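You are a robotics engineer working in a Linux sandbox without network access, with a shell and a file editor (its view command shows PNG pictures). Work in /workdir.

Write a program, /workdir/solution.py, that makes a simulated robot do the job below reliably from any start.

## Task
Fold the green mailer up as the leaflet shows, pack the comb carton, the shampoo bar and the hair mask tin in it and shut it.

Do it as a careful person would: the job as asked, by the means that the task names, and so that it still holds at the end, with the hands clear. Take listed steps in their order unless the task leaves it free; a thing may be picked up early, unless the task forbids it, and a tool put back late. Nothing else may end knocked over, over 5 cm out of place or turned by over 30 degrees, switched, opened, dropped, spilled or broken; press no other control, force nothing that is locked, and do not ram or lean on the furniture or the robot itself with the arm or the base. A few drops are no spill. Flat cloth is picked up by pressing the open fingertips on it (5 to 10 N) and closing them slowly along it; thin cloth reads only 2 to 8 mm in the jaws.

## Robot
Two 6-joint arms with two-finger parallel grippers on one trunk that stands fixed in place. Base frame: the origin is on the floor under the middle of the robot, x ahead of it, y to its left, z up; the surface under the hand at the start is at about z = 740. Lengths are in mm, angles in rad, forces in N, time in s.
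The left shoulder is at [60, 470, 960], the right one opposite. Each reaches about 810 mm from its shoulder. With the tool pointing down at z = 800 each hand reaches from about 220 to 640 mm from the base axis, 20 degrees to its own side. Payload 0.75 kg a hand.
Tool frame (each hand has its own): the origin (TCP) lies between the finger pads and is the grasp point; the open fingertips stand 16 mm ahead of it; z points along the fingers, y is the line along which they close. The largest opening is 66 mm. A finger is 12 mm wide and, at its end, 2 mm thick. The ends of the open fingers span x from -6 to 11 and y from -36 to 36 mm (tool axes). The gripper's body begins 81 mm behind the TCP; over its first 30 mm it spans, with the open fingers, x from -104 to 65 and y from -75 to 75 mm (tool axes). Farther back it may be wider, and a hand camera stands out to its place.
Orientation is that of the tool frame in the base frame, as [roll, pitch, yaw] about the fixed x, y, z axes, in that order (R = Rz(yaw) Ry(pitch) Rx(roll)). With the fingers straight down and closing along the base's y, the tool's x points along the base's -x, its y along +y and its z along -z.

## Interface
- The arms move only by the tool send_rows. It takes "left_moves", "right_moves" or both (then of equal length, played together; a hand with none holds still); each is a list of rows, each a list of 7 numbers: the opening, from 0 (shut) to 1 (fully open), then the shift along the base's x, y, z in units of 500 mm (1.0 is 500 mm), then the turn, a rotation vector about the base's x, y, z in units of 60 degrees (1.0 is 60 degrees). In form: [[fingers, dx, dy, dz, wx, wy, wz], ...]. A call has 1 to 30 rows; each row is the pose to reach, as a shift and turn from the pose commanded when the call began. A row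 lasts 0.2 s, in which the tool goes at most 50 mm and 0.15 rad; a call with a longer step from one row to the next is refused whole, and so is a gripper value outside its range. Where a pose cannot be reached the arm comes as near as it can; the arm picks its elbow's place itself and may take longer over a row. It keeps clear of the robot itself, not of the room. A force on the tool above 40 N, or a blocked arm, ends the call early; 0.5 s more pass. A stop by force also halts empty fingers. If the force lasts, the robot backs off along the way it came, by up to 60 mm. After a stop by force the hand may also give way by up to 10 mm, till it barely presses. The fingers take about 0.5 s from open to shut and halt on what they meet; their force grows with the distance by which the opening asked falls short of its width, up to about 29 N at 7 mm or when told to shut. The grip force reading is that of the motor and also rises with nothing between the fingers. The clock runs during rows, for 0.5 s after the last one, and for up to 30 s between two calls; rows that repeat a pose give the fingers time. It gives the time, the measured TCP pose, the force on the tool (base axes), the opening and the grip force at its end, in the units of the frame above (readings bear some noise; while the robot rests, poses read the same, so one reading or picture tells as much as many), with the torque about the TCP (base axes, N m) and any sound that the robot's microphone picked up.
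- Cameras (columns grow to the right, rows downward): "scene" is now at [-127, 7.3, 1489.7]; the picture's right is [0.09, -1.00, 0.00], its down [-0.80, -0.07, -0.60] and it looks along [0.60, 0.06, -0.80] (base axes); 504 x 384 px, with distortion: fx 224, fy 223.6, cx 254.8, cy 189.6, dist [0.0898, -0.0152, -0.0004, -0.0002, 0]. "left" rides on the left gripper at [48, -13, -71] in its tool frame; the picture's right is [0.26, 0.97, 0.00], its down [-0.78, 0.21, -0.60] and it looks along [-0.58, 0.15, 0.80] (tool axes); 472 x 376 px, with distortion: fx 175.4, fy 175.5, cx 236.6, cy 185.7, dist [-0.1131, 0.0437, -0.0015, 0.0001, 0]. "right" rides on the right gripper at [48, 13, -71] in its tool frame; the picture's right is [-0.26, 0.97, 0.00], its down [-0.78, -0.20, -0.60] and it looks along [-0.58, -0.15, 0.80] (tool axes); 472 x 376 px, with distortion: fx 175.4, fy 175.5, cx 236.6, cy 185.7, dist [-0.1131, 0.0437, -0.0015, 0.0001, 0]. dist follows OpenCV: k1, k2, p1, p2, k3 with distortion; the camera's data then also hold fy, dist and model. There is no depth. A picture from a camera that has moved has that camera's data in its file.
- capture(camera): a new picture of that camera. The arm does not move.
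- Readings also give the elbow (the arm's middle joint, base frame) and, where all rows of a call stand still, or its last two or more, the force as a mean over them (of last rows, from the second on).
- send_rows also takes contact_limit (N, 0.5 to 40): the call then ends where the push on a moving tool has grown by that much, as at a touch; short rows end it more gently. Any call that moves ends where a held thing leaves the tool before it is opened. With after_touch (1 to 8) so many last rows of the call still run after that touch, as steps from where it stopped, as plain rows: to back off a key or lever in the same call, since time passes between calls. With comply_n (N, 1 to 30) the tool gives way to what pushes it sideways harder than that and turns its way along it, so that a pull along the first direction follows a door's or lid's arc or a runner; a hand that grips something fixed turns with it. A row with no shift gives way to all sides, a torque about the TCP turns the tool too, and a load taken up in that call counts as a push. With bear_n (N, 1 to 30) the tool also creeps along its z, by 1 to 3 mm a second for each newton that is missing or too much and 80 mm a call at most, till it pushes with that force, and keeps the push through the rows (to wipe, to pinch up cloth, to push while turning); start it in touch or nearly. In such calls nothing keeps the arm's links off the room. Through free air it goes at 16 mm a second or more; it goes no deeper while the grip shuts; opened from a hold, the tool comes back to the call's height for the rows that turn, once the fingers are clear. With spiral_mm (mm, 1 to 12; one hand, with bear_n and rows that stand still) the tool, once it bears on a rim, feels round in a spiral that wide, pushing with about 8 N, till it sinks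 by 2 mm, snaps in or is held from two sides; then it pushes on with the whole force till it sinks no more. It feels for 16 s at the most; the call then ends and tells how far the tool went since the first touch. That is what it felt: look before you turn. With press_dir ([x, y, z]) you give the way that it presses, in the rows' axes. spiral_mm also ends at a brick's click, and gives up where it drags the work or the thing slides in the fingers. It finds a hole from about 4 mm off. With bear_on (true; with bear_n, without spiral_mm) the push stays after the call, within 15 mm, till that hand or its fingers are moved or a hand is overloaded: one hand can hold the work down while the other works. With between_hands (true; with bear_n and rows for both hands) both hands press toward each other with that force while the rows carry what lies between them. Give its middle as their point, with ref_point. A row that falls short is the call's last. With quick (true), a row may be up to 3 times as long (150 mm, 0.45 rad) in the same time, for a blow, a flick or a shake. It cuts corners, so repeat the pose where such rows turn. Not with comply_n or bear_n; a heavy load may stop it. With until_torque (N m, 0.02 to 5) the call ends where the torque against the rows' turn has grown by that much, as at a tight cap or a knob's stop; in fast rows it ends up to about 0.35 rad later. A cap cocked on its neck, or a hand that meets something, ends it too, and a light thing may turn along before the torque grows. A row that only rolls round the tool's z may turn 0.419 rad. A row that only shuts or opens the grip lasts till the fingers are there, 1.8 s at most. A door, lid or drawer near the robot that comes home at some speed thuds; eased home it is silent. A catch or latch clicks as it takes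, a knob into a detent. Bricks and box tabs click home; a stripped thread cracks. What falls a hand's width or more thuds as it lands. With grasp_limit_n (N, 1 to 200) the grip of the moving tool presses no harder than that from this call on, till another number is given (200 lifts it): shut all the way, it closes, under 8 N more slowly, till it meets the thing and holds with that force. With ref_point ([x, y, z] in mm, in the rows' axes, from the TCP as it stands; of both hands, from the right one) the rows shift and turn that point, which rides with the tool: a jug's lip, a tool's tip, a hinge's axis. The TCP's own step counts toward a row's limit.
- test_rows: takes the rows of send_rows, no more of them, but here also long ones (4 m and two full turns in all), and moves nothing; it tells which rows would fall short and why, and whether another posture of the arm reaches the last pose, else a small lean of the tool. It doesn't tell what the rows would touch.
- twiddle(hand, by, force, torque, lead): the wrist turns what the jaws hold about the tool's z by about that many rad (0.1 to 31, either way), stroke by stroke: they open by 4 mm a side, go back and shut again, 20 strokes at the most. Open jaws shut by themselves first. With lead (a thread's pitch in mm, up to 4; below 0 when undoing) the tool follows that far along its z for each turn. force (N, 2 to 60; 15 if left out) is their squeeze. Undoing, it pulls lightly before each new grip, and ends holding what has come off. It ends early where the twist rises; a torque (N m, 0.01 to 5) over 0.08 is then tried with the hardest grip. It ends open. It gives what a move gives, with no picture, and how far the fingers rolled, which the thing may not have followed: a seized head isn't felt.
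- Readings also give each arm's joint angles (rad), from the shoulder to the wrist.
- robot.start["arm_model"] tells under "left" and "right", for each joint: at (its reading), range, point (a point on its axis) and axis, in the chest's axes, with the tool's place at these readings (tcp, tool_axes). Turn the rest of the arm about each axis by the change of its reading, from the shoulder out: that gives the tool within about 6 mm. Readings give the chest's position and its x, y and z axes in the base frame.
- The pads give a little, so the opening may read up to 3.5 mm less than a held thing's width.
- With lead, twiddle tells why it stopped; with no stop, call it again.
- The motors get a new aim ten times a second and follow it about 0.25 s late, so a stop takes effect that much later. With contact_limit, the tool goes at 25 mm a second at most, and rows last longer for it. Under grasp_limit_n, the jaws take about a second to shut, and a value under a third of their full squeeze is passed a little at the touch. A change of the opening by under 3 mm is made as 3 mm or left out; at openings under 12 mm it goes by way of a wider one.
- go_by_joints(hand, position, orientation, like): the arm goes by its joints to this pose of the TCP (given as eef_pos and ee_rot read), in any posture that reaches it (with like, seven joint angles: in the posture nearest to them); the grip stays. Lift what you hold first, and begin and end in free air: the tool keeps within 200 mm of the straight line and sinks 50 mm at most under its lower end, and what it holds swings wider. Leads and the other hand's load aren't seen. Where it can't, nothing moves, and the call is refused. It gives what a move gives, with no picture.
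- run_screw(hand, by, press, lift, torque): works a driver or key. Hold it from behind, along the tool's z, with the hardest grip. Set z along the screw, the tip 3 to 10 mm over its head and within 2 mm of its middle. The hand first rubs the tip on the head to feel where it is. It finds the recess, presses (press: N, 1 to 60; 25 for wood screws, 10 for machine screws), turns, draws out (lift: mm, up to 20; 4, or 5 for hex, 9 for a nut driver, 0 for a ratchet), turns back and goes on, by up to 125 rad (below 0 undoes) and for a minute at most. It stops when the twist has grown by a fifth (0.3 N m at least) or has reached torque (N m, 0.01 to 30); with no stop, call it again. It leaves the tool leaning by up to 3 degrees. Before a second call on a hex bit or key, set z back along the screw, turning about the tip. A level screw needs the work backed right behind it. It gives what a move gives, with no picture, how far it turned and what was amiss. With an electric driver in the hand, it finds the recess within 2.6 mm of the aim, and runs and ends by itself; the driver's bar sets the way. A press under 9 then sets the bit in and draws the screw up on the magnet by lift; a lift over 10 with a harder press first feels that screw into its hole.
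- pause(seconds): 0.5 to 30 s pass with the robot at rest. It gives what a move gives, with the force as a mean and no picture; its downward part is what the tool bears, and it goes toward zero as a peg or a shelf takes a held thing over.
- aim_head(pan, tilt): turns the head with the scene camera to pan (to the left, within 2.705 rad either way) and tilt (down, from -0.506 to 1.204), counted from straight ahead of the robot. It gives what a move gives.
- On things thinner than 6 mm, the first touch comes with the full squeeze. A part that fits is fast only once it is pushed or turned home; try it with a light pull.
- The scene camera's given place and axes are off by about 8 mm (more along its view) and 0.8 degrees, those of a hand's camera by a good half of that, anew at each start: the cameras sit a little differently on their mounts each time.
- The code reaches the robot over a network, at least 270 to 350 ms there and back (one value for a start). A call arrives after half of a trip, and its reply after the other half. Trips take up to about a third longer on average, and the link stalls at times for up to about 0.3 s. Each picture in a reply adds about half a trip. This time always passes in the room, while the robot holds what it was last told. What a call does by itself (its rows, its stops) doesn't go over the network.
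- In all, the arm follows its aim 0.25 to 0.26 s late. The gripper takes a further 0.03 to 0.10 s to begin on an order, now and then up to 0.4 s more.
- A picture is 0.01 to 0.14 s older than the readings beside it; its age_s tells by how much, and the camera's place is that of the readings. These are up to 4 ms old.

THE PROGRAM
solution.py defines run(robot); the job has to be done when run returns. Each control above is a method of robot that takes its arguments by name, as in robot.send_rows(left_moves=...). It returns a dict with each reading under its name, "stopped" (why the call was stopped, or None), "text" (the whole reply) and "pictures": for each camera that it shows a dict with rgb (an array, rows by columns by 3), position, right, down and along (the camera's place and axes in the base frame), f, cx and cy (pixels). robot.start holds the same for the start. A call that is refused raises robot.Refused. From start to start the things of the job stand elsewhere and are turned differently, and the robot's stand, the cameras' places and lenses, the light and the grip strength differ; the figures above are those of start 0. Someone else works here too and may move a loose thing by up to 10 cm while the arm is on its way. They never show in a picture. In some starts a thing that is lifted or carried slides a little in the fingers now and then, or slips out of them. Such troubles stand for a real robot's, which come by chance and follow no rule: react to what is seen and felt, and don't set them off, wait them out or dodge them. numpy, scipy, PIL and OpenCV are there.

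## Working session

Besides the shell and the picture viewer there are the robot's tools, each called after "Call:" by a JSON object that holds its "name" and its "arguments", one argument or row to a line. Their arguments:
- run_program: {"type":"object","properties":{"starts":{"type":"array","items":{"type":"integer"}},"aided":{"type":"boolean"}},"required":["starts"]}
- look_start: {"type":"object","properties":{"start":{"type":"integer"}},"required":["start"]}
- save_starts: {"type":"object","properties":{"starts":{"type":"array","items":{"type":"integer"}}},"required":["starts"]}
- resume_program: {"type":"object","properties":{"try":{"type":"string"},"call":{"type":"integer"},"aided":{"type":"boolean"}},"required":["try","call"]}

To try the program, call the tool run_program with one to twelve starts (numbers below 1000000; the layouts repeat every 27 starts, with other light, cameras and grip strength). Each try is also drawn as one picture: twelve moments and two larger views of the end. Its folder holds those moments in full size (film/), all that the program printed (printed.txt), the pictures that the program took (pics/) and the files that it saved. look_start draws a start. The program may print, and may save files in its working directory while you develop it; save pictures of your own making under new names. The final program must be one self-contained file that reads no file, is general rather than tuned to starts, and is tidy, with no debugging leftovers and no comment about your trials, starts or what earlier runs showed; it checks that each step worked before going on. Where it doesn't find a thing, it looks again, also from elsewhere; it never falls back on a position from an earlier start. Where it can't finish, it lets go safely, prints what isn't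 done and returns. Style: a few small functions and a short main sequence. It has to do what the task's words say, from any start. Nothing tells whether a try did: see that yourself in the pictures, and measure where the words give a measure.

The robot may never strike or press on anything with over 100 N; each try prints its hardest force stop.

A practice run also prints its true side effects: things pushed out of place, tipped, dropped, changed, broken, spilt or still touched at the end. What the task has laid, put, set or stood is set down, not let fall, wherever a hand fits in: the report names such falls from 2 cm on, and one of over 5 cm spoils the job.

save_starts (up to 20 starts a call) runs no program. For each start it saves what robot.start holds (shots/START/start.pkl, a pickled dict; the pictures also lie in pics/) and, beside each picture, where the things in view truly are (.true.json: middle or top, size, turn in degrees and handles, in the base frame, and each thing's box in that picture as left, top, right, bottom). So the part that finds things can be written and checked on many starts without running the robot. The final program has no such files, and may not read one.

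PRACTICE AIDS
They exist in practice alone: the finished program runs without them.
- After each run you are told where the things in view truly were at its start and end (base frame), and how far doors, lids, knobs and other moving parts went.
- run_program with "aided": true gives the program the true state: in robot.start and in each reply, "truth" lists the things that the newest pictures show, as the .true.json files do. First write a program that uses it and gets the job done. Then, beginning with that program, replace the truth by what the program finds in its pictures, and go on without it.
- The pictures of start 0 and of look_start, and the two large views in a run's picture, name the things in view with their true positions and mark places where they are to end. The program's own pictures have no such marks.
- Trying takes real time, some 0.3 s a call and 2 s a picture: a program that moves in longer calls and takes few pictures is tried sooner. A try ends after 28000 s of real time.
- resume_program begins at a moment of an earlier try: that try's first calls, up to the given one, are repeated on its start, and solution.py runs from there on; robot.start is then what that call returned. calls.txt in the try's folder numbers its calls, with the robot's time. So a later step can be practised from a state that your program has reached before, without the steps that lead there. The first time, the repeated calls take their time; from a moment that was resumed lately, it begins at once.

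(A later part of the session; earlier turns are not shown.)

Call:
{"name": "run_program", "arguments": {
  "starts": [116,127,128,129,133,134,135],
  "aided": true
}}

```text
start 116: the program ran to its end; ended at 942 s after 306 calls; force stops 0; side effects: none; picture: runs/088_start116/film.png
truly, at the start (base frame, mm): green mailer middle [353.0, -99.0, 741.0], turned -116.0 degrees; comb carton middle [586.0, 181.0, 748.0], turned -138.0 degrees; green mailer inside top [357.0, -101.0, 743.0], turned -116.0 degrees; shampoo bar middle [316.0, 224.0, 750.0], turned 36.0 degrees; hair mask tin middle [472.0, 226.0, 749.0], turned 7.0 degrees; green mailer left inner wall middle [445.0, 85.0, 741.0], turned to 0.0 degrees (shut 90.0, open 0.0); green mailer front wall middle [269.0, -57.0, 741.0], turned to 0.0 degrees (shut 90.0, open 0.0); green mailer left outer wall middle [411.0, 16.0, 741.0], turned to -0.0 degrees (shut 90.0, open 0.0); green mailer back wall middle [438.0, -141.0, 741.0], turned to -0.0 degrees (shut 90.0, open 0.0); green mailer left front ear middle [322.0, 46.0, 741.0], turned to -0.0 degrees (shut 90.0, open 0.0); green mailer left wall top middle [428.0, 51.0, 741.0], turned to 0.0 degrees (shut 90.0, open 0.0); green mailer left back ear middle [488.0, -36.0, 741.0], turned to 0.0 degrees (shut 90.0, open 0.0); green mailer right outer wall middle [296.0, -215.0, 741.0], turned to -0.0 degrees (shut 90.0, open 0.0); green mailer right front ear middle [218.0, -162.0, 741.0], turned to -0.0 degrees (shut 90.0, open 0.0); green mailer right back ear middle [385.0, -245.0, 741.0], turned to 0.0 degrees (shut 90.0, open 0.0); green mailer right wall top middle [278.0, -249.0, 741.0], turned to 0.0 degrees (shut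 90.0, open 0.0)
truly, at the end (base frame, mm): green mailer right wall top middle [420.0, -111.0, 812.0], turned to 90.9 degrees (shut 90.0, open 0.0); green mailer right outer wall middle [420.0, -114.0, 777.0], turned to 89.6 degrees (shut 90.0, open 0.0); green mailer right inner wall middle [420.0, -107.0, 777.0], turned to 88.5 degrees (shut 90.0, open 0.0); green mailer left wall top middle [423.0, 69.0, 813.0], turned to 90.1 degrees (shut 90.0, open 0.0); green mailer left outer wall middle [423.0, 73.0, 777.0], turned to 89.6 degrees (shut 90.0, open 0.0); green mailer lid middle [422.0, -21.0, 810.0], turned to 91.2 degrees (shut 90.0, open 0.0); green mailer front wall middle [362.0, -20.0, 777.0], turned to 89.3 degrees (shut 90.0, open 0.0)
truly, parts that move: green mailer left inner wall turns from 90 (shut) to 0 (open) degrees: 0 at the start, 0 to 110.7 on the way, 89.3 at the end; green mailer front wall turns from 90 (shut) to 0 (open) degrees: 0 at the start, 0 to 151.3 on the way, 89.3 at the end; green mailer left outer wall turns from 90 (shut) to 0 (open) degrees: -0 at the start, -0 to 90.3 on the way, 89.6 at the end; green mailer back wall turns from 90 (shut) to 0 (open) degrees: -0 at the start, -0.4 to 92.3 on the way, 91.1 at the end; green mailer left front ear turns from 90 (shut) to 0 (open) degrees: -0 at the start, -42.7 to 122.7 on the way, 89.5 at the end; green mailer left wall top turns from 90 (shut) to 0 (open) degrees: 0 at the start, 0 to 96.9 on the way, 90.1 at the end; green mailer left back ear turns from 90 (shut) to 0 (open) degrees: 0 at the start, 0 to 102.6 on the way, 89.5 at the end; green mailer right outer wall turns from 90 (shut) to 0 (open) degrees: -0 at the start, -0 to 90.3 on the way, 89.6 at the end

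start 127: the program ran to its end; ended at 950 s after 330 calls; force stops 0; side effects: none; picture: runs/088_start127/film.png
truly, at the start (base frame, mm): green mailer middle [269.0, -62.0, 741.0], turned -91.0 degrees; comb carton middle [595.0, 198.0, 748.0], turned -150.0 degrees; green mailer inside top [273.0, -62.0, 743.0], turned -91.0 degrees; shampoo bar middle [368.0, 247.0, 750.0], turned -87.0 degrees; hair mask tin middle [466.0, 175.0, 749.0], turned -77.0 degrees; green mailer back wall middle [364.0, -63.0, 741.0], turned to -0.0 degrees (shut 90.0, open 0.0); green mailer left inner wall middle [272.0, 144.0, 741.0], turned to 0.0 degrees (shut 90.0, open 0.0); green mailer right back ear middle [360.0, -179.0, 741.0], turned to 0.0 degrees (shut 90.0, open 0.0); green mailer left wall top middle [271.0, 106.0, 741.0], turned to 0.0 degrees (shut 90.0, open 0.0); green mailer right outer wall middle [267.0, -191.0, 741.0], turned to -0.0 degrees (shut 90.0, open 0.0); green mailer lid middle [456.0, -64.0, 741.0], turned to -0.0 degrees (shut 90.0, open 0.0); green mailer left back ear middle [364.0, 53.0, 741.0], turned to 0.0 degrees (shut 90.0, open 0.0); green mailer right lid wing middle [455.0, -173.0, 741.0], turned to 0.0 degrees (shut 90.0, open 0.0); green mailer right wall top middle [267.0, -230.0, 741.0], turned to 0.0 degrees (shut 90.0, open 0.0); green mailer left outer wall middle [271.0, 67.0, 741.0], turned to -0.0 degrees (shut 90.0, open 0.0); green mailer front wall middle [175.0, -61.0, 741.0], turned to -0.0 degrees (shut 90.0, open 0.0)
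truly, at the end (base frame, mm): green mailer left wall top middle [361.0, 181.0, 813.0], turned to 86.9 degrees (shut 90.0, open 0.0); green mailer left outer wall middle [360.0, 184.0, 777.0], turned to 89.6 degrees (shut 90.0, open 0.0); green mailer left lid wing middle [365.0, 170.0, 786.0], turned to 98.4 degrees (shut 90.0, open 0.0); green mailer left inner wall middle [362.0, 178.0, 778.0], turned to 92.5 degrees (shut 90.0, open 0.0); green mailer lid middle [389.0, 96.0, 812.0], turned to 89.2 degrees (shut 90.0, open 0.0); green mailer tuck flap middle [335.0, 78.0, 780.0], turned to 90.5 degrees (shut 90.0, open 0.0); green mailer front wall middle [333.0, 77.0, 777.0], turned to 89.3 degrees (shut 90.0, open 0.0); green mailer right wall top middle [417.0, 10.0, 813.0], turned to 89.8 degrees (shut 90.0, open 0.0); green mailer right outer wall middle [418.0, 7.0, 777.0], turned to 89.6 degrees (shut 90.0, open 0.0)
truly, parts that move: green mailer back wall turns from 90 (shut) to 0 (open) degrees: -0 at the start, -0.6 to 92.3 on the way, 91 at the end; green mailer left inner wall turns from 90 (shut) to 0 (open) degrees: 0 at the start, 0 to 110.5 on the way, 92.5 at the end; green mailer right back ear turns from 90 (shut) to 0 (open) degrees: 0 at the start, 0 to 163.1 on the way, 89.6 at the end; green mailer left wall top turns from 90 (shut) to 0 (open) degrees: 0 at the start, 0 to 97.4 on the way, 86.9 at the end; green mailer right outer wall turns from 90 (shut) to 0 (open) degrees: -0 at the start, -0.2 to 90.3 on the way, 89.6 at the end; green mailer lid turns from 90 (shut) to 0 (open) degrees: -0 at the start, -4.5 to 89.2 on the way, 89.2 at the end; green mailer left back ear turns from 90 (shut) to 0 (open) degrees: 0 at the start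, 0 to 109.8 on the way, 89.6 at the end; green mailer right lid wing turns from 90 (shut) to 0 (open) degrees: 0 at the start, -0.7 to 172 on the way, 89.1 at the end

start 128: the program ran to its end; ended at 986 s after 323 calls; force stops 0; side effects: none; picture: runs/088_start128/film.png
truly, at the start (base frame, mm): green mailer middle [360.0, -157.0, 741.0], turned -111.0 degrees; comb carton middle [654.0, 185.0, 748.0], turned 158.0 degrees; green mailer inside top [364.0, -159.0, 743.0], turned -111.0 degrees; shampoo bar middle [408.0, 214.0, 750.0], turned -66.0 degrees; hair mask tin middle [491.0, 164.0, 749.0], turned 5.0 degrees; green mailer front wall middle [272.0, -123.0, 741.0], turned to 0.0 degrees (shut 90.0, open 0.0); green mailer left front ear middle [315.0, -15.0, 741.0], turned to -0.0 degrees (shut 90.0, open 0.0); green mailer left outer wall middle [406.0, -37.0, 741.0], turned to -0.0 degrees (shut 90.0, open 0.0); green mailer right front ear middle [231.0, -232.0, 741.0], turned to -0.0 degrees (shut 90.0, open 0.0); green mailer left wall top middle [420.0, -1.0, 741.0], turned to 0.0 degrees (shut 90.0, open 0.0); green mailer left inner wall middle [434.0, 35.0, 741.0], turned to 0.0 degrees (shut 90.0, open 0.0); green mailer right outer wall middle [313.0, -278.0, 741.0], turned to -0.0 degrees (shut 90.0, open 0.0); green mailer back wall middle [448.0, -191.0, 741.0], turned to -0.0 degrees (shut 90.0, open 0.0); green mailer left back ear middle [489.0, -82.0, 741.0], turned to 0.0 degrees (shut 90.0, open 0.0); green mailer right wall top middle [299.0, -314.0, 741.0], turned to 0.0 degrees (shut 90.0, open 0.0); green mailer right back ear middle [405.0, -299.0, 741.0], turned to 0.0 degrees (shut 90.0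, open 0.0)
truly, at the end (base frame, mm): green mailer right wall top middle [432.0, -111.0, 813.0], turned to 89.9 degrees (shut 90.0, open 0.0); green mailer right outer wall middle [432.0, -114.0, 777.0], turned to 89.6 degrees (shut 90.0, open 0.0); green mailer left wall top middle [417.0, 69.0, 812.0], turned to 90.6 degrees (shut 90.0, open 0.0); green mailer left outer wall middle [416.0, 72.0, 777.0], turned to 89.6 degrees (shut 90.0, open 0.0); green mailer lid middle [424.0, -21.0, 810.0], turned to 91.2 degrees (shut 90.0, open 0.0); green mailer front wall middle [365.0, -26.0, 777.0], turned to 89.3 degrees (shut 90.0, open 0.0)
truly, parts that move: green mailer front wall turns from 90 (shut) to 0 (open) degrees: 0 at the start, 0 to 152.4 on the way, 89.3 at the end; green mailer left front ear turns from 90 (shut) to 0 (open) degrees: -0 at the start, -46.7 to 122.7 on the way, 89.5 at the end; green mailer left outer wall turns from 90 (shut) to 0 (open) degrees: -0 at the start, -0 to 90.3 on the way, 89.6 at the end; green mailer right front ear turns from 90 (shut) to 0 (open) degrees: -0 at the start, -46.7 to 122.4 on the way, 89.5 at the end; green mailer left wall top turns from 90 (shut) to 0 (open) degrees: 0 at the start, 0 to 97.5 on the way, 90.6 at the end; green mailer left inner wall turns from 90 (shut) to 0 (open) degrees: 0 at the start, 0 to 109.2 on the way, 88.8 at the end; green mailer right outer wall turns from 90 (shut) to 0 (open) degrees: -0 at the start, -0.1 to 90.3 on the way, 89.6 at the end; green mailer back wall turns from 90 (shut) to 0 (open) degrees: -0 at the start, -0.4 to 92.3 on the way, 91.1 at the end

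start 129: the program ran to its end; ended at 948 s after 317 calls; force stops 0; side effects: none; picture: runs/088_start129/film.png
truly, at the start (base frame, mm): green mailer middle [357.0, -160.0, 741.0], turned -104.0 degrees; comb carton middle [633.0, 69.0, 748.0], turned -169.0 degrees; green mailer inside top [361.0, -161.0, 743.0], turned -104.0 degrees; shampoo bar middle [480.0, 189.0, 750.0], turned -168.0 degrees; hair mask tin middle [510.0, 90.0, 749.0], turned -63.0 degrees; green mailer front wall middle [266.0, -138.0, 741.0], turned to 0.0 degrees (shut 90.0, open 0.0); green mailer left inner wall middle [406.0, 40.0, 741.0], turned to 0.0 degrees (shut 90.0, open 0.0); green mailer left front ear middle [295.0, -25.0, 741.0], turned to -0.0 degrees (shut 90.0, open 0.0); green mailer left outer wall middle [388.0, -35.0, 741.0], turned to -0.0 degrees (shut 90.0, open 0.0); green mailer back wall middle [449.0, -183.0, 741.0], turned to -0.0 degrees (shut 90.0, open 0.0); green mailer left wall top middle [397.0, 3.0, 741.0], turned to 0.0 degrees (shut 90.0, open 0.0); green mailer right front ear middle [239.0, -251.0, 741.0], turned to -0.0 degrees (shut 90.0, open 0.0); green mailer right outer wall middle [326.0, -286.0, 741.0], turned to -0.0 degrees (shut 90.0, open 0.0); green mailer left back ear middle [475.0, -70.0, 741.0], turned to 0.0 degrees (shut 90.0, open 0.0); green mailer right back ear middle [420.0, -296.0, 741.0], turned to 0.0 degrees (shut 90.0, open 0.0); green mailer right wall top middle [317.0, -323.0, 741.0], turned to 0.0 degrees (shut 90.0, open 0.0)
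truly, at the end (base frame, mm): green mailer right wall top middle [429.0, -112.0, 812.0], turned to 90.4 degrees (shut 90.0, open 0.0); green mailer right outer wall middle [429.0, -116.0, 777.0], turned to 89.6 degrees (shut 90.0, open 0.0); green mailer right inner wall middle [429.0, -109.0, 777.0], turned to 89.0 degrees (shut 90.0, open 0.0); green mailer left wall top middle [424.0, 68.0, 813.0], turned to 89.4 degrees (shut 90.0, open 0.0); green mailer left outer wall middle [424.0, 71.0, 777.0], turned to 89.6 degrees (shut 90.0, open 0.0); green mailer left inner wall middle [424.0, 64.0, 778.0], turned to 90.0 degrees (shut 90.0, open 0.0); green mailer lid middle [427.0, -22.0, 810.0], turned to 91.2 degrees (shut 90.0, open 0.0); green mailer front wall middle [367.0, -24.0, 777.0], turned to 89.3 degrees (shut 90.0, open 0.0)
truly, parts that move: green mailer front wall turns from 90 (shut) to 0 (open) degrees: 0 at the start, 0 to 158.8 on the way, 89.3 at the end; green mailer left inner wall turns from 90 (shut) to 0 (open) degrees: 0 at the start, 0 to 110.9 on the way, 90 at the end; green mailer left front ear turns from 90 (shut) to 0 (open) degrees: -0 at the start, -69.4 to 127.2 on the way, 89.5 at the end; green mailer left outer wall turns from 90 (shut) to 0 (open) degrees: -0 at the start, -0 to 90.3 on the way, 89.6 at the end; green mailer back wall turns from 90 (shut) to 0 (open) degrees: -0 at the start, -0.5 to 92.3 on the way, 91.1 at the end; green mailer left wall top turns from 90 (shut) to 0 (open) degrees: 0 at the start, 0 to 97.7 on the way, 89.4 at the end; green mailer right front ear turns from 90 (shut) to 0 (open) degrees: -0 at the start, -69.4 to 122.3 on the way, 89.5 at the end; green mailer right outer wall turns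 from 90 (shut) to 0 (open) degrees: -0 at the start, -0.1 to 90.3 on the way, 89.6 at the end

start 133: the program ran to its end; ended at 426 s after 164 calls; force stops 1, the hardest at 40 N; side effects: order box right back ear is still touched; order box left back ear is still touched; picture: runs/088_start133/film.png
truly, at the start (base frame, mm): green mailer middle [377.0, -151.0, 741.0], turned -114.0 degrees; comb carton middle [520.0, 200.0, 748.0], turned 15.0 degrees; green mailer inside top [381.0, -152.0, 743.0], turned -114.0 degrees; shampoo bar middle [487.0, 109.0, 750.0], turned 158.0 degrees; hair mask tin middle [364.0, 149.0, 749.0], turned 63.0 degrees; green mailer front wall middle [291.0, -113.0, 741.0], turned to 0.0 degrees (shut 90.0, open 0.0); green mailer left front ear middle [339.0, -7.0, 741.0], turned to -0.0 degrees (shut 90.0, open 0.0); green mailer right front ear middle [245.0, -220.0, 741.0], turned to -0.0 degrees (shut 90.0, open 0.0); green mailer left outer wall middle [429.0, -32.0, 741.0], turned to -0.0 degrees (shut 90.0, open 0.0); green mailer right outer wall middle [325.0, -269.0, 741.0], turned to -0.0 degrees (shut 90.0, open 0.0); green mailer back wall middle [464.0, -189.0, 741.0], turned to -0.0 degrees (shut 90.0, open 0.0); green mailer left inner wall middle [460.0, 38.0, 741.0], turned to 0.0 degrees (shut 90.0, open 0.0); green mailer left wall top middle [445.0, 3.0, 741.0], turned to 0.0 degrees (shut 90.0, open 0.0); green mailer right wall top middle [310.0, -304.0, 741.0], turned to 0.0 degrees (shut 90.0, open 0.0); green mailer left back ear middle [509.0, -81.0, 741.0], turned to 0.0 degrees (shut 90.0, open 0.0); green mailer right back ear middle [416.0, -295.0, 741.0], turned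 to 0.0 degrees (shut 90.0, open 0.0)
truly, at the end (base frame, mm): green mailer middle [408.0, -63.0, 742.0], turned -128.0 degrees; comb carton middle [355.0, -767.0, 748.0], turned -120.0 degrees; green mailer inside top [411.0, -66.0, 744.0], turned -128.0 degrees; hair mask tin middle [356.0, -640.0, 749.0], turned 3.0 degrees; green mailer right back ear middle [375.0, -156.0, 775.0], turned to 82.5 degrees (shut 90.0, open 0.0); green mailer left back ear middle [485.0, -14.0, 776.0], turned to 96.7 degrees (shut 90.0, open 0.0); green mailer right outer wall middle [329.0, -165.0, 742.0], turned to 0.6 degrees (shut 90.0, open 0.0); green mailer left outer wall middle [487.0, 39.0, 744.0], turned to 0.3 degrees (shut 90.0, open 0.0); green mailer right wall top middle [305.0, -196.0, 742.0], turned to 0.2 degrees (shut 90.0, open 0.0); green mailer left front ear middle [417.0, 70.0, 777.0], turned to -35.0 degrees (shut 90.0, open 0.0); green mailer right front ear middle [281.0, -106.0, 775.0], turned to -35.0 degrees (shut 90.0, open 0.0); green mailer left lid wing middle [489.0, -9.0, 871.0], turned to 63.7 degrees (shut 90.0, open 0.0); green mailer left wall top middle [510.0, 70.0, 744.0], turned to 0.2 degrees (shut 90.0, open 0.0); green mailer front wall middle [361.0, -27.0, 778.0], turned to 90.0 degrees (shut 90.0, open 0.0); green mailer back wall middle [453.0, -99.0, 778.0], turned to 92.2 degrees (shut 90.0, open 0.0); green mailer right inner wall middle [282.0, -226.0, 742.0], turned to 0.2 degrees (shut 90.0, open 0.0)
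truly, parts that move: green mailer front wall turns from 90 (shut) to 0 (open) degrees: 0 at the start, 0 to 151.7 on the way, 90 at the end; green mailer left front ear turns from 90 (shut) to 0 (open) degrees: -0 at the start, -43.9 to 1 on the way, -35 at the end; green mailer right front ear turns from 90 (shut) to 0 (open) degrees: -0 at the start, -43.9 to 0.3 on the way, -35 at the end; green mailer left outer wall turns from 90 (shut) to 0 (open) degrees: -0 at the start, -0 to 0.4 on the way, 0.3 at the end; green mailer right outer wall turns from 90 (shut) to 0 (open) degrees: -0 at the start, -0 to 1 on the way, 0.6 at the end; green mailer back wall turns from 90 (shut) to 0 (open) degrees: -0 at the start, -0.5 to 92.3 on the way, 92.2 at the end; green mailer left inner wall turns from 90 (shut) to 0 (open) degrees: 0 at the start, 0 to 0.3 on the way, 0.3 at the end; green mailer left wall top turns from 90 (shut) to 0 (open) degrees: 0 at the start, 0 to 0.5 on the way, 0.2 at the end

start 134: the program ran to its end; ended at 982 s after 328 calls; force stops 0; side effects: none; picture: runs/088_start134/film.png
truly, at the start (base frame, mm): green mailer middle [363.0, -148.0, 741.0], turned -111.0 degrees; comb carton middle [565.0, 137.0, 748.0], turned 129.0 degrees; green mailer inside top [367.0, -150.0, 743.0], turned -111.0 degrees; shampoo bar middle [353.0, 166.0, 750.0], turned -88.0 degrees; hair mask tin middle [454.0, 182.0, 749.0], turned 131.0 degrees; green mailer back wall middle [451.0, -183.0, 741.0], turned to -0.0 degrees (shut 90.0, open 0.0); green mailer front wall middle [275.0, -114.0, 741.0], turned to 0.0 degrees (shut 90.0, open 0.0); green mailer right outer wall middle [316.0, -268.0, 741.0], turned to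 -0.0 degrees (shut 90.0, open 0.0); green mailer right back ear middle [407.0, -291.0, 741.0], turned to 0.0 degrees (shut 90.0, open 0.0); green mailer left outer wall middle [410.0, -28.0, 741.0], turned to -0.0 degrees (shut 90.0, open 0.0); green mailer left back ear middle [492.0, -74.0, 741.0], turned to 0.0 degrees (shut 90.0, open 0.0); green mailer left inner wall middle [438.0, 44.0, 741.0], turned to 0.0 degrees (shut 90.0, open 0.0); green mailer right front ear middle [234.0, -223.0, 741.0], turned to -0.0 degrees (shut 90.0, open 0.0); green mailer lid middle [537.0, -217.0, 741.0], turned to -0.0 degrees (shut 90.0, open 0.0); green mailer right wall top middle [302.0, -305.0, 741.0], turned to 0.0 degrees (shut 90.0, open 0.0); green mailer left front ear middle [319.0, -6.0, 741.0], turned to -0.0 degrees (shut 90.0, open 0.0)
truly, at the end (base frame, mm): green mailer right wall top middle [427.0, -110.0, 812.0], turned to 90.6 degrees (shut 90.0, open 0.0); green mailer right outer wall middle [427.0, -113.0, 777.0], turned to 89.6 degrees (shut 90.0, open 0.0); green mailer left wall top middle [414.0, 70.0, 812.0], turned to 90.6 degrees (shut 90.0, open 0.0); green mailer left outer wall middle [414.0, 73.0, 777.0], turned to 89.6 degrees (shut 90.0, open 0.0); green mailer lid middle [421.0, -20.0, 810.0], turned to 91.4 degrees (shut 90.0, open 0.0); green mailer front wall middle [361.0, -24.0, 777.0], turned to 89.3 degrees (shut 90.0, open 0.0)
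truly, parts that move: green mailer back wall turns from 90 (shut) to 0 (open) degrees: -0 at the start, -0.5 to 92.3 on the way, 90.9 at the end; green mailer front wall turns from 90 (shut) to 0 (open) degrees: 0 at the start, 0 to 160.1 on the way, 89.3 at the end; green mailer right outer wall turns from 90 (shut) to 0 (open) degrees: -0 at the start, -0.2 to 90.3 on the way, 89.6 at the end; green mailer right back ear turns from 90 (shut) to 0 (open) degrees: 0 at the start, 0 to 156 on the way, 89.5 at the end; green mailer left outer wall turns from 90 (shut) to 0 (open) degrees: -0 at the start, -0 to 90.3 on the way, 89.6 at the end; green mailer left back ear turns from 90 (shut) to 0 (open) degrees: 0 at the start, 0 to 109.5 on the way, 89.5 at the end; green mailer left inner wall turns from 90 (shut) to 0 (open) degrees: 0 at the start, 0 to 110.7 on the way, 88.8 at the end; green mailer right front ear turns from 90 (shut) to 0 (open) degrees: -0 at the start, -73.7 to 123.4 on the way, 89.5 at the end

start 135: the program ran to its end; ended at 944 s after 307 calls; force stops 0; side effects: none; picture: runs/088_start135/film.png
truly, at the start (base frame, mm): green mailer middle [324.0, -135.0, 741.0], turned -124.0 degrees; comb carton middle [554.0, 147.0, 748.0], turned 94.0 degrees; green mailer inside top [327.0, -138.0, 743.0], turned -124.0 degrees; shampoo bar middle [281.0, 210.0, 750.0], turned -85.0 degrees; hair mask tin middle [388.0, 188.0, 749.0], turned 57.0 degrees; green mailer front wall middle [246.0, -82.0, 741.0], turned to 0.0 degrees (shut 90.0, open 0.0); green mailer back wall middle [402.0, -189.0, 741.0], turned to -0.0 degrees (shut 90.0, open 0.0); green mailer left outer wall middle [397.0, -29.0, 741.0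], turned to -0.0 degrees (shut 90.0, open 0.0); green mailer left front ear middle [313.0, 13.0, 741.0], turned to -0.0 degrees (shut 90.0, open 0.0); green mailer right outer wall middle [251.0, -242.0, 741.0], turned to -0.0 degrees (shut 90.0, open 0.0); green mailer left back ear middle [466.0, -92.0, 741.0], turned to 0.0 degrees (shut 90.0, open 0.0); green mailer right front ear middle [181.0, -179.0, 741.0], turned to -0.0 degrees (shut 90.0, open 0.0); green mailer left wall top middle [419.0, 3.0, 741.0], turned to 0.0 degrees (shut 90.0, open 0.0); green mailer left inner wall middle [440.0, 35.0, 741.0], turned to 0.0 degrees (shut 90.0, open 0.0); green mailer right back ear middle [335.0, -284.0, 741.0], turned to 0.0 degrees (shut 90.0, open 0.0); green mailer right wall top middle [229.0, -274.0, 741.0], turned to 0.0 degrees (shut 90.0, open 0.0)
truly, at the end (base frame, mm): green mailer left wall top middle [363.0, 189.0, 813.0], turned to 84.6 degrees (shut 90.0, open 0.0); green mailer left outer wall middle [363.0, 192.0, 777.0], turned to 89.6 degrees (shut 90.0, open 0.0); green mailer left inner wall middle [364.0, 185.0, 778.0], turned to 94.8 degrees (shut 90.0, open 0.0); green mailer lid middle [381.0, 100.0, 811.0], turned to 91.0 degrees (shut 90.0, open 0.0); green mailer tuck flap middle [325.0, 89.0, 777.0], turned to 88.6 degrees (shut 90.0, open 0.0); green mailer front wall middle [322.0, 89.0, 777.0], turned to 89.4 degrees (shut 90.0, open 0.0); green mailer right wall top middle [398.0, 12.0, 812.0], turned to 92.0 degrees (shut 90.0, open 0.0); green mailer right inner wall middle [397.0, 15.0, 777.0], turned to 87.4 degrees (shut 90.0, open 0.0); green mailer right outer wall middle [399.0, 8.0, 777.0], turned to 89.6 degrees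 (shut 90.0, open 0.0)
truly, parts that move: green mailer front wall turns from 90 (shut) to 0 (open) degrees: 0 at the start, 0 to 160 on the way, 89.4 at the end; green mailer back wall turns from 90 (shut) to 0 (open) degrees: -0 at the start, -0.6 to 92.3 on the way, 90.8 at the end; green mailer left outer wall turns from 90 (shut) to 0 (open) degrees: -0 at the start, -0 to 90.3 on the way, 89.6 at the end; green mailer left front ear turns from 90 (shut) to 0 (open) degrees: -0 at the start, -73.4 to 131.4 on the way, 89.5 at the end; green mailer right outer wall turns from 90 (shut) to 0 (open) degrees: -0 at the start, -0.3 to 90.3 on the way, 89.6 at the end; green mailer left back ear turns from 90 (shut) to 0 (open) degrees: 0 at the start, 0 to 109.5 on the way, 89.5 at the end; green mailer right front ear turns from 90 (shut) to 0 (open) degrees: -0 at the start, -73.4 to 123.4 on the way, 89.5 at the end; green mailer left wall top turns from 90 (shut) to 0 (open) degrees: 0 at the start, 0 to 95.5 on the way, 84.6 at the end
```

```bash
cd /workdir && python3 an.py; tail -25 runs/088_start133/out.txt | cut -c1-260; grep -n "\[1[56].\] \[" runs/088_start133/printed.txt | cut -c1-400
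```

```text
088_start116 ph:_ ph:19 rfw:61 rfw:91 fls:92/90 A+.01 fbe:102/85 fls:82/_ ls:66/_ ls:80/_ fbe:89/89 ls:80/67 ls:80/80 ps:80/80 ps:80/91 st:-1/62/98/99 comb[3 -7 11] t0 sham[0 -2 29] t0 hair[1 0 48] t0 e:91/_/89/_/90/90/98/99 940s clicks ['166', '166', '209', '209'] 
088_start127 
  [79] comb carton NOT SEEN
   ph:_ ph:18 rfw:67 rfw:92 fls:92/92 fbe:100/89 fls:81/90 ls:66/_ ls:80/_ A+.03 fbe:89/91 ls:81/72 ls:81/80 ps:81/80 ps:81/90 {251 mv1 fit0.49 err6} st:_/62/98/99 comb[0 -2 11] t0 sham[2 0 29] t0 hair[0 0 48] t0 {320 mv119 fit0.74 err5} e:89/90/89/_/86/89/98/_ 949s clicks ['169', '169', '215', '215']  [321] ["left hand out of reach, approached as far as the arm can: row 4 (row 4: the arm would meet the robot's body; short by 5.0 mm and 0.017 rad)"]
088_start128 ph:_ ph:20 rfw:63 rfw:91 fls:92/90 M:fold_back_ear/l/0.09 fbe:104/88 fls:81/91 ls:65/_ {179 mv4 fit0.49 err1} ls:80/_ A+.02 fbe:89/89 ls:82/69 ls:83/81 ps:83/81 ps:83/90 {261 mv13 fit0.66 err2} st:-1/62/98/98 comb[1 -6 11] t0 sham[-3 -1 28] t0 hair[-3 0 47] t0 e:91/_/89/_/90/89/98/98 984s clicks ['175', '175', '222', '222'] 
088_start129 ph:_ ph:20 rfw:62 rfw:91 fls:92/91 M:fold_back_ear/l/0.09 M:fold_back_ear/l/0.06 fbe:102/88 fls:81/92 ls:67/_ ls:81/_ A+.01 fbe:89/90 ls:81/69 ls:81/80 ps:81/80 ps:81/90 st:_/63/98/98 comb[1 -3 11] t0 sham[0 -1 29] t0 hair[0 0 48] t0 e:91/_/89/_/89/90/98/98 947s clicks ['172', '172', '212', '212'] 
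088_start133 
  [90] comb carton NOT SEEN
   
  [91] comb carton NOT SEEN
   
  [93] comb carton NOT SEEN
   
  [97] comb carton NOT SEEN
   
  [98] comb carton NOT SEEN
   
  [100] comb carton NOT SEEN
   ph:_ ph:20 {133 mv29 fit0.88 err1} rfw:60 rfw:91 {147 mv4 fit0.43 err4} {155 mv13 fit0.59 err2} fls:92/90 M:fold_back_ear/l/-0.07 M:fold_back_ear/l/-0.05 M:fold_back_ear/l/0.04 {164 mv0 fit0.00 err8} fbe:96/82 
  EXC stopped in row 19 (right hand): the force on the tool passed its limit at 40 N (the readin [('g', 1756), ('fold_left_side', 1207), ('fold_ears', 1129), ('<genexpr>', 1129), ('g', 1756), ('fold_back_ear', 1104), ('_locate', 1723), ('locate', 872), ('shot', 
   clicks [] ['raise_front_wall@133', 'raise_back_wall@140', 'fold_left_side@148', 'fold_back_ear left@155'] [156] ['left hand out of reach, approached as far as the arm can: row 11 (row 11: joint 2 at its end (1 is at the shoulder); short by 4.0 mm and 0.035 [159] ['left hand out of reach, approached as far as the arm can: row 2 (row 2: joint 2 at its end (1 is at the shoulder); short by 9.0 mm and 0.017 r [162] ['stops so far: 1, the hardest at 40 N', 'stopped in row 19 (right hand): the force on the tool passed its limit at 40 N (the readings are from  [163] ['stops so far: 1, the hardest at 40 N']
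088_start134 
  [81] comb carton NOT SEEN
   ph:_ ph:20 rfw:68 rfw:93 fls:92/92 fbe:104/88 fls:81/91 ls:69/_ {184 mv2 fit0.43 err0} ls:80/_ {191 mv5 fit0.71 err5} A+.04 fbe:89/87 ls:82/69 ls:82/80 ps:81/80 ps:81/90 
  [246] comb carton NOT SEEN
   st:-1/62/98/99 comb[-1 -4 11] t0 sham[-1 1 28] t0 hair[-1 4 47] t0 e:91/88/89/_/90/90/98/98 981s clicks ['177', '177', '223', '223'] 
088_start135 ph:_ ph:20 rfw:67 rfw:93 fls:92/92 M:fold_back_ear/l/0.06 fbe:105/87 fls:82/88 {159 mv14 fit0.70 err1} ls:70/_ {170 mv1 fit0.48 err1} ls:81/_ fbe:89/89 ls:82/66 ls:82/81 ps:82/81 ps:82/90 {230 mv4 fit0.48 err1} {291 mv5 fit0.49 err1} st:-1/62/98/98 comb[1 -6 11] t0 sham[0 0 29] t0 hair[0 0 48] t0 {300 mv111 fit0.72 err2} e:91/88/89/_/84/92/_/_ 942s clicks ['166', '166', '206', '206'] 
KEPT at call 124
   [133] moved [-29.   8.  12.] fit0.88 err[ 1.   0.3 -0.7] F 4(3) rbe 57(60)
[133 347s] under_front_wall box[410, -36, 741] -130 t0 | F3 B3 rbe59 rw1 | l [  -9 -119   17] e[ 0  0 -3] F[ 6 -5 -6] g40 | r [29 32  2] e[4 0 0] F[ 3  1 24] g0
>> raise_front_wall
KEPT at call 133
   [136] moved [-2.2  9.7 -3.6] fit0.82 err[ 1.6  0.7 -0.3] F 63(60) ALT -0.07 F0
[136 351s] raise_front_wall box[419, -40, 741] -134 t0 | F60 B3 rbe59 rw1 | l [-13 -83  62] e[ 0 -2 -4] F[-9 11  7] g22 | r [28 31  2] e[3 6 0] F[ 6 -1 15] g0
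   [140] moved [-1.8  5.4 -2.1] fit0.62 err[ 0.3  2.6 -0.3] F 89(91) lfe -34(-35) rfe -36(-35)
[140 366s] raise_front_wall box[422, -42, 745] -136 t3 | F91 B3 lfe-35 rfe-35 rbe59 rw1 | l [ -44 -117  112] e[ 0 -1 -1] F[ 8 -9 -7] g22 | r [55 52 90] e[ 1  0 -2] F[12 10 -6] g0
>> raise_back_wall
KEPT at call 140
   [147] moved [3.5 0.9 3. ] fit0.43 err[3.8 3.4 2.7] rbe 57(59)
[147 375s] raise_back_wall box[422, -42, 745] -136 t3 | F91 B3 lfe-35 rfe-35 rbe59 rw1 | l [  31 -109   39] e[0 0 0] F[ 0 -1 -3] g0 | r [105  79  91] e[0 0 0] F[-18  -5   4] g60
>> fold_left_side
KEPT at call 148
   [155] moved [-7.4 12.7 -5.4] fit0.59 err[ 0.1  1.7 -0.7] B 92(92) ALT -0.25 B33
[155 410s] fold_left_side box[401, -56, 743] -124 t1 | F90 B92 lfe-35 rfe-35 rbe85 RO1 rw1 | l [-180  -51  128] e[-1  0  0] F[-2  1 -2] g0 | r [92 16 14] e[-3 -2  7] F[ 4  6 30] g2
>> fold_back_ear left
KEPT at call 155
MARGIN fold_back_ear l -0.07 [  28   73   22   49   74 -112]
MARGIN fold_back_ear l -0.05 [  30   72   32   52   67 -118]
MARGIN fold_back_ear l 0.04 [  30   67   42   53   64 -124]
   [164] moved [0. 0. 0.] fit0.00 err[-1.2 -8.2  3.3] B 92(92) lbe 92(97)
[164 426s] fold_back_ear box[408, -63, 742] -128 t1 | F90 B92 lfe-35 rfe-35 lbe96 rbe82 lw63 | l [-86  24  38] e[  0   8 -59] F[-3  4 -3] g0 | r [98 20 13] e[0 0 0] F[ 1  2 -1] g2
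EXC stopped in row 19 (right hand): the force on the tool passed its limit at 40 N (the readin [('g', 1756), ('fold_left_side', 1207), ('fold_ears', 1129), ('<genexpr>', 1129), ('g', 1756), ('fold_back_ear', 1104), ('_locate', 1723), ('locate', 872), ('shot', 
56:   [156] ['left hand out of reach, approached as far as the arm can: row 11 (row 11: joint 2 at its end (1 is at the shoulder); short by 4.0 mm and 0.035 rad)']
59:   [159] ['left hand out of reach, approached as far as the arm can: row 2 (row 2: joint 2 at its end (1 is at the shoulder); short by 9.0 mm and 0.017 rad)']
60:   [162] ['stops so far: 1, the hardest at 40 N', 'stopped in row 19 (right hand): the force on the tool passed its limit at 40 N (the readings are from after the stop); the commanded pose is now the measured one']
61:   [163] ['stops so far: 1, the hardest at 40 N']
62:   [164] ['stops so far: 1, the hardest at 40 N']
```

```bash
cd /workdir && tail -32 runs/088_start127/out.txt | cut -c1-260; echo; tail -22 runs/088_start135/out.txt | cut -c1-260
```

```text
   [264] moved [-1.1 10.2 -0.2] fit0.65 err[-0.4  4.5 -0.7]
[264 716s] put_in box[416, -27, 741] -91 t0 | lfe89 lbe89 rbe89 LO89 LT89 LI89 RO89 RT90 RI89 lid-1 lw-1 Ltab85.3/2.6 Rtab85.3/2.5 comb[ 0 -3 11] t0 | l [-192  -34  130] e[-1  0  2] F[ 0  0 -1] g0 | r [237 -59  92] e[0 0 0] F[ -1  -2 -11] g48
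>> pack_good hair mask tin
KEPT at call 267
   [270] hair mask tin moved [-0.7 -0.4] err[2.8 0.3] 0
   [276] moved [ 0.  -0.  -0.1] fit0.60 err[-0.4  4.5 -0.8]
[276 748s] put_in box[416, -27, 741] -91 t0 | lfe89 lbe89 rbe89 LO89 LT89 LI89 RO89 RT90 RI89 lid-1 lw-1 Ltab85.3/2.6 Rtab85.3/2.5 comb[ 0 -3 11] t0 sham[ 0  0 29] t0 | l [-192  -34  130] e[-1  0  2] F[ 0 -1  0] g0 | r [235 -49  93] e[0 0 0] F[ 0 -2 -9] g55
>> shut
KEPT at call 279
   [285] moved [ 2.  -0.6  1.5] fit0.56 err[1.7 3.9 0.7]
[285 780s] hold_wall box[416, -27, 741] -91 t0 | F89 B88 lfe89 rfe89 lbe89 LO89 LT89 LI89 RT90 lid-1 lw-1 Ltab85.3/2.6 comb[ 0 -3 11] t0 sham[ 0  0 29] t0 hair[-2  1 48] t0 | l [-92 -56 112] e[0 0 0] F[-6 13  2] g36
>> crease_tuck
KEPT at call 286
>> fold_wing right
KEPT at call 290
   [300] moved [-1.1  4.2  0. ] fit0.57 err[-0.3  4.1 -0.3]
[300 854s] hold_wall box[420, -28, 741] -90 t0 | F89 B89 lfe89 rbe89 LT89 LI89 RO89 RT90 RI89 rw99 tuck62 Rtab85.3/2.5 comb[-1 -3 11] t0 sham[ 0 -1 29] t0 hair[-2  2 48] t0 | r [ 90 -63 112] e[0 0 0] F[ -6 -11   2] g36
>> fold_wing left
KEPT at call 301
>> shut_lid
KEPT at call 305
>> steer_tuck
KEPT at call 305
   [311] moved [ 0.1  4.1 -0.2] fit0.51 err[2.7 3.2 0.5] tuck 61(63) lid -1(-1)
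[311 897s] steer_tuck box[425, -25, 741] -91 t0 | F89 B89 lfe89 lbe89 LO89 LT89 LI89 RT90 lw98 rw99 tuck62 Ltab85.3/2.6 comb[ 0 -2 11] t0 sham[ 2  0 29] t0 hair[ 0  0 48] t0 | l [-89 -31 106] e[0 0 0] F[-8  9  5] g0
>> press_lid
KEPT at call 312
   [320] moved [-119.4  -36.    17.9] fit0.74 err[ 5.1  2.8 -0.6] lid 90(89) tuck 89(90) ALT -0.01 lid50 tuck60
[320 935s] press_lid box[389, 96, 741] -72 t0 | F89 B91 lbe89 LO89 LT86 LI92 RO89 RT89 lid89 lw98 rw89 tuck90 Ltab85.3/2.9 | l [-107   30  122] e[0 0 0] F[ 3 -1  5] g66
   [325] moved [0.4 1.8 0.6] fit0.59 lid 90(89) tuck 89(90) ALT -0.02 lid45 tuck62
[325 940s] press_lid box[389, 96, 741] -72 t0? | F89 LO89 LT86 LI92 RO89 RT89 lid89 lw98 tuck90 Ltab85.3/2.9 | l [-229  -34  123] e[0 0 0] F[-4  1  2] g66
[330 949s] end box[389, 96, 741] -72 t0? | F89 LO89 LT86 LI92 RO89 RT89 lid89 lw98 tuck90 Ltab85.3/2.9

[264 772s] hold_wall box[402, -16, 741] -92 t0 | F89 B89 lfe89 lbe89 LO89 LT91 LI88 RT90 lid-1 Ltab85.3/2.4 comb[ 2 -5 11] t0 sham[ 0  0 29] t0 hair[ 0  1 48] t0 | l [-91 -57 112] e[0 0 0] F[-6 13  3] g36
>> crease_tuck
KEPT at call 265
>> fold_wing right
KEPT at call 270
   [280] moved [3.4 5.4 0.1] fit0.67 err[-0.5  3.1 -0.1]
[280 849s] hold_wall box[407, -19, 741] -91 t0 | F89 B89 lfe89 rbe89 LT91 RO89 RT90 RI88 lid-1 rw99 tuck62 Rtab85.4/2.5 comb[ 1 -6 11] t0 sham[-1  0 29] t0 hair[-1  0 48] t0 | r [ 84 -63 113] e[0 0 0] F[-4 -8  3] g36
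>> fold_wing left
KEPT at call 281
>> shut_lid
KEPT at call 285
>> steer_tuck
KEPT at call 285
   [291] moved [-4.6  1.4  0.2] fit0.49 err[-1.   0.6  1. ] tuck 62(63) lid -2(-1)
[291 892s] steer_tuck box[411, -15, 741] -92 t0 | F89 B89 lfe89 lbe89 LO89 LT91 LI88 lid-1 lw98 rw98 tuck62 Ltab85.3/2.4 comb[ 1 -6 11] t0 sham[ 0  0 29] t0 hair[ 0  0 48] t0 | l [-85 -28 107] e[0 0 0] F[-8  8  4] g0
>> press_lid
KEPT at call 292
   [300] moved [-110.8  -33.4   12.4] fit0.72 err[ 2.4 -1.4  0.4] lid 92(91) tuck 89(89) ALT -0.01 lid49 tuck60
[300 930s] press_lid box[381, 100, 741] -79 t0 | F89 B90 lfe89 lbe89 LO89 LT84 LI94 RO89 RT92 RI87 lid91 lw98 rw98 tuck88 Ltab85.3/3.2 Rtab85.3/2.3 | l [-118   18  120] e[0 0 0] F[ 4 -2  4] g66
   [303] moved [4.2 2.  0.1] fit0.63 lid 93(91) tuck 89(?) ALT -0.06 lid44 tuck62
[303 934s] press_lid box[381, 100, 741] -79 t0? | F89 LO89 LT84 LI94 RO89 RT92 RI87 lid91 Ltab85.3/3.2 Rtab85.3/2.3 | l [-234  -42  122] e[0 0 0] F[6 0 4] g66
[307 942s] end box[381, 100, 741] -79 t0? | F89 LO89 LT84 LI94 RO89 RT92 RI87 lid91 tuck88 Ltab85.3/3.2 Rtab85.3/2.3
```

```bash
cd /workdir && cat calls.py; cat mont.py; ls runs/088_start127/film runs/088_start127/pics | tail -30; python3 calls.py 088_start127 left 311 321
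```

```text
# calls.py RUNDIR hand a b
import pickle,sys,glob,numpy as np
np.set_printoptions(precision=0,suppress=True,linewidth=200)
d=sorted(glob.glob('runs/'+sys.argv[1]+'*'))[0]; h=sys.argv[2]
for n,name,k,o in pickle.load(open(d+'/log.pkl','rb')):
    if int(sys.argv[3])<=n<=int(sys.argv[4]) and name!='capture':
        rows=k.get(h+'_moves')
        print(n,name[:4],k.get('grasp_limit_n',''),len(rows or []),np.array(rows[-1])*[66,500,500,500,60,60,60] if rows else '',np.array(o[h+'_eef_pos']),o[h+'_finger_gap'],o[h+'_finger_force'],np.array(o[h+'_wrist_force']),(o['stopped'] or '')[:60])
import sys, cv2, numpy as np
def mont(files, out, cols=3, scale=1.0, labels=None):
    ims=[]
    for i,f in enumerate(files):
        im=cv2.imread(f) if isinstance(f,str) else f
        if scale!=1: im=cv2.resize(im,None,fx=scale,fy=scale,interpolation=cv2.INTER_CUBIC if scale>1 else cv2.INTER_AREA)
        im=im.copy()
        lab=labels[i] if labels else (f[-28:] if isinstance(f,str) else str(i))
        cv2.putText(im,lab,(3,12),cv2.FONT_HERSHEY_SIMPLEX,0.45,(0,255,255),1)
        ims.append(im)
    h=max(i.shape[0] for i in ims); w=max(i.shape[1] for i in ims)
    rows=(len(ims)+cols-1)//cols
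    M=np.zeros((rows*h,cols*w,3),np.uint8)
    for k,im in enumerate(ims):
        M[k//cols*h:k//cols*h+im.shape[0],k%cols*w:k%cols*w+im.shape[1]]=im
    cv2.imwrite(out,M)
if __name__=='__main__':
    mont(sys.argv[4:],sys.argv[1],int(sys.argv[2]),float(sys.argv[3]))
322_right.json
322_right.png
330_left.json
330_left.png
331_right.json
331_right.png
347_left.json
347_left.png
348_right.json
348_right.png
359_left.json
359_left.png
360_right.json
360_right.png
368_left.json
368_left.png
369_right.json
369_right.png
370_scene.json
370_scene.png
374_left.json
374_left.png
375_right.json
375_right.png
378_scene.json
378_scene.png
379_left.json
379_left.png
380_right.json
380_right.png
312 send  25 [  0.  -7.  14. -61.   3.   2.  -1.] [392.  81. 812.] 0.0 21.7 [ 3. -4. 17.] 
313 send  30 [ 0.  3. -5. 12. -1. -1. -0.] [392.  81. 812.] 0.0 22.4 [ 2. -2. 10.] 
314 send  30 [  0.  11. -11.  41.  -3.  -3.   0.] [392.  82. 814.] 0.0 22.2 [ -0.  -1. -11.] 
315 send  30 [ 0. -4. 58. 45.  1.  1.  0.] [392. 136. 869.] 0.0 22.7 [10. -6. -9.] 
316 send  30 [ 66. -30.  43. -32. -10.  44.  20.] [366. 176. 855.] 65.9 0.0 [ 1. -2.  4.] 
317 send  12 [ 66.  -3.  43. -12. -16.  41.  21.] [362. 218. 844.] 65.9 0.0 [ 3. -1.  5.] 
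321 send  6 [  66. -118.   90.    6.   -2.   -0.   15.] [252. 308. 850.] 65.9 0.0 [ 6. -1.  5.] 
```

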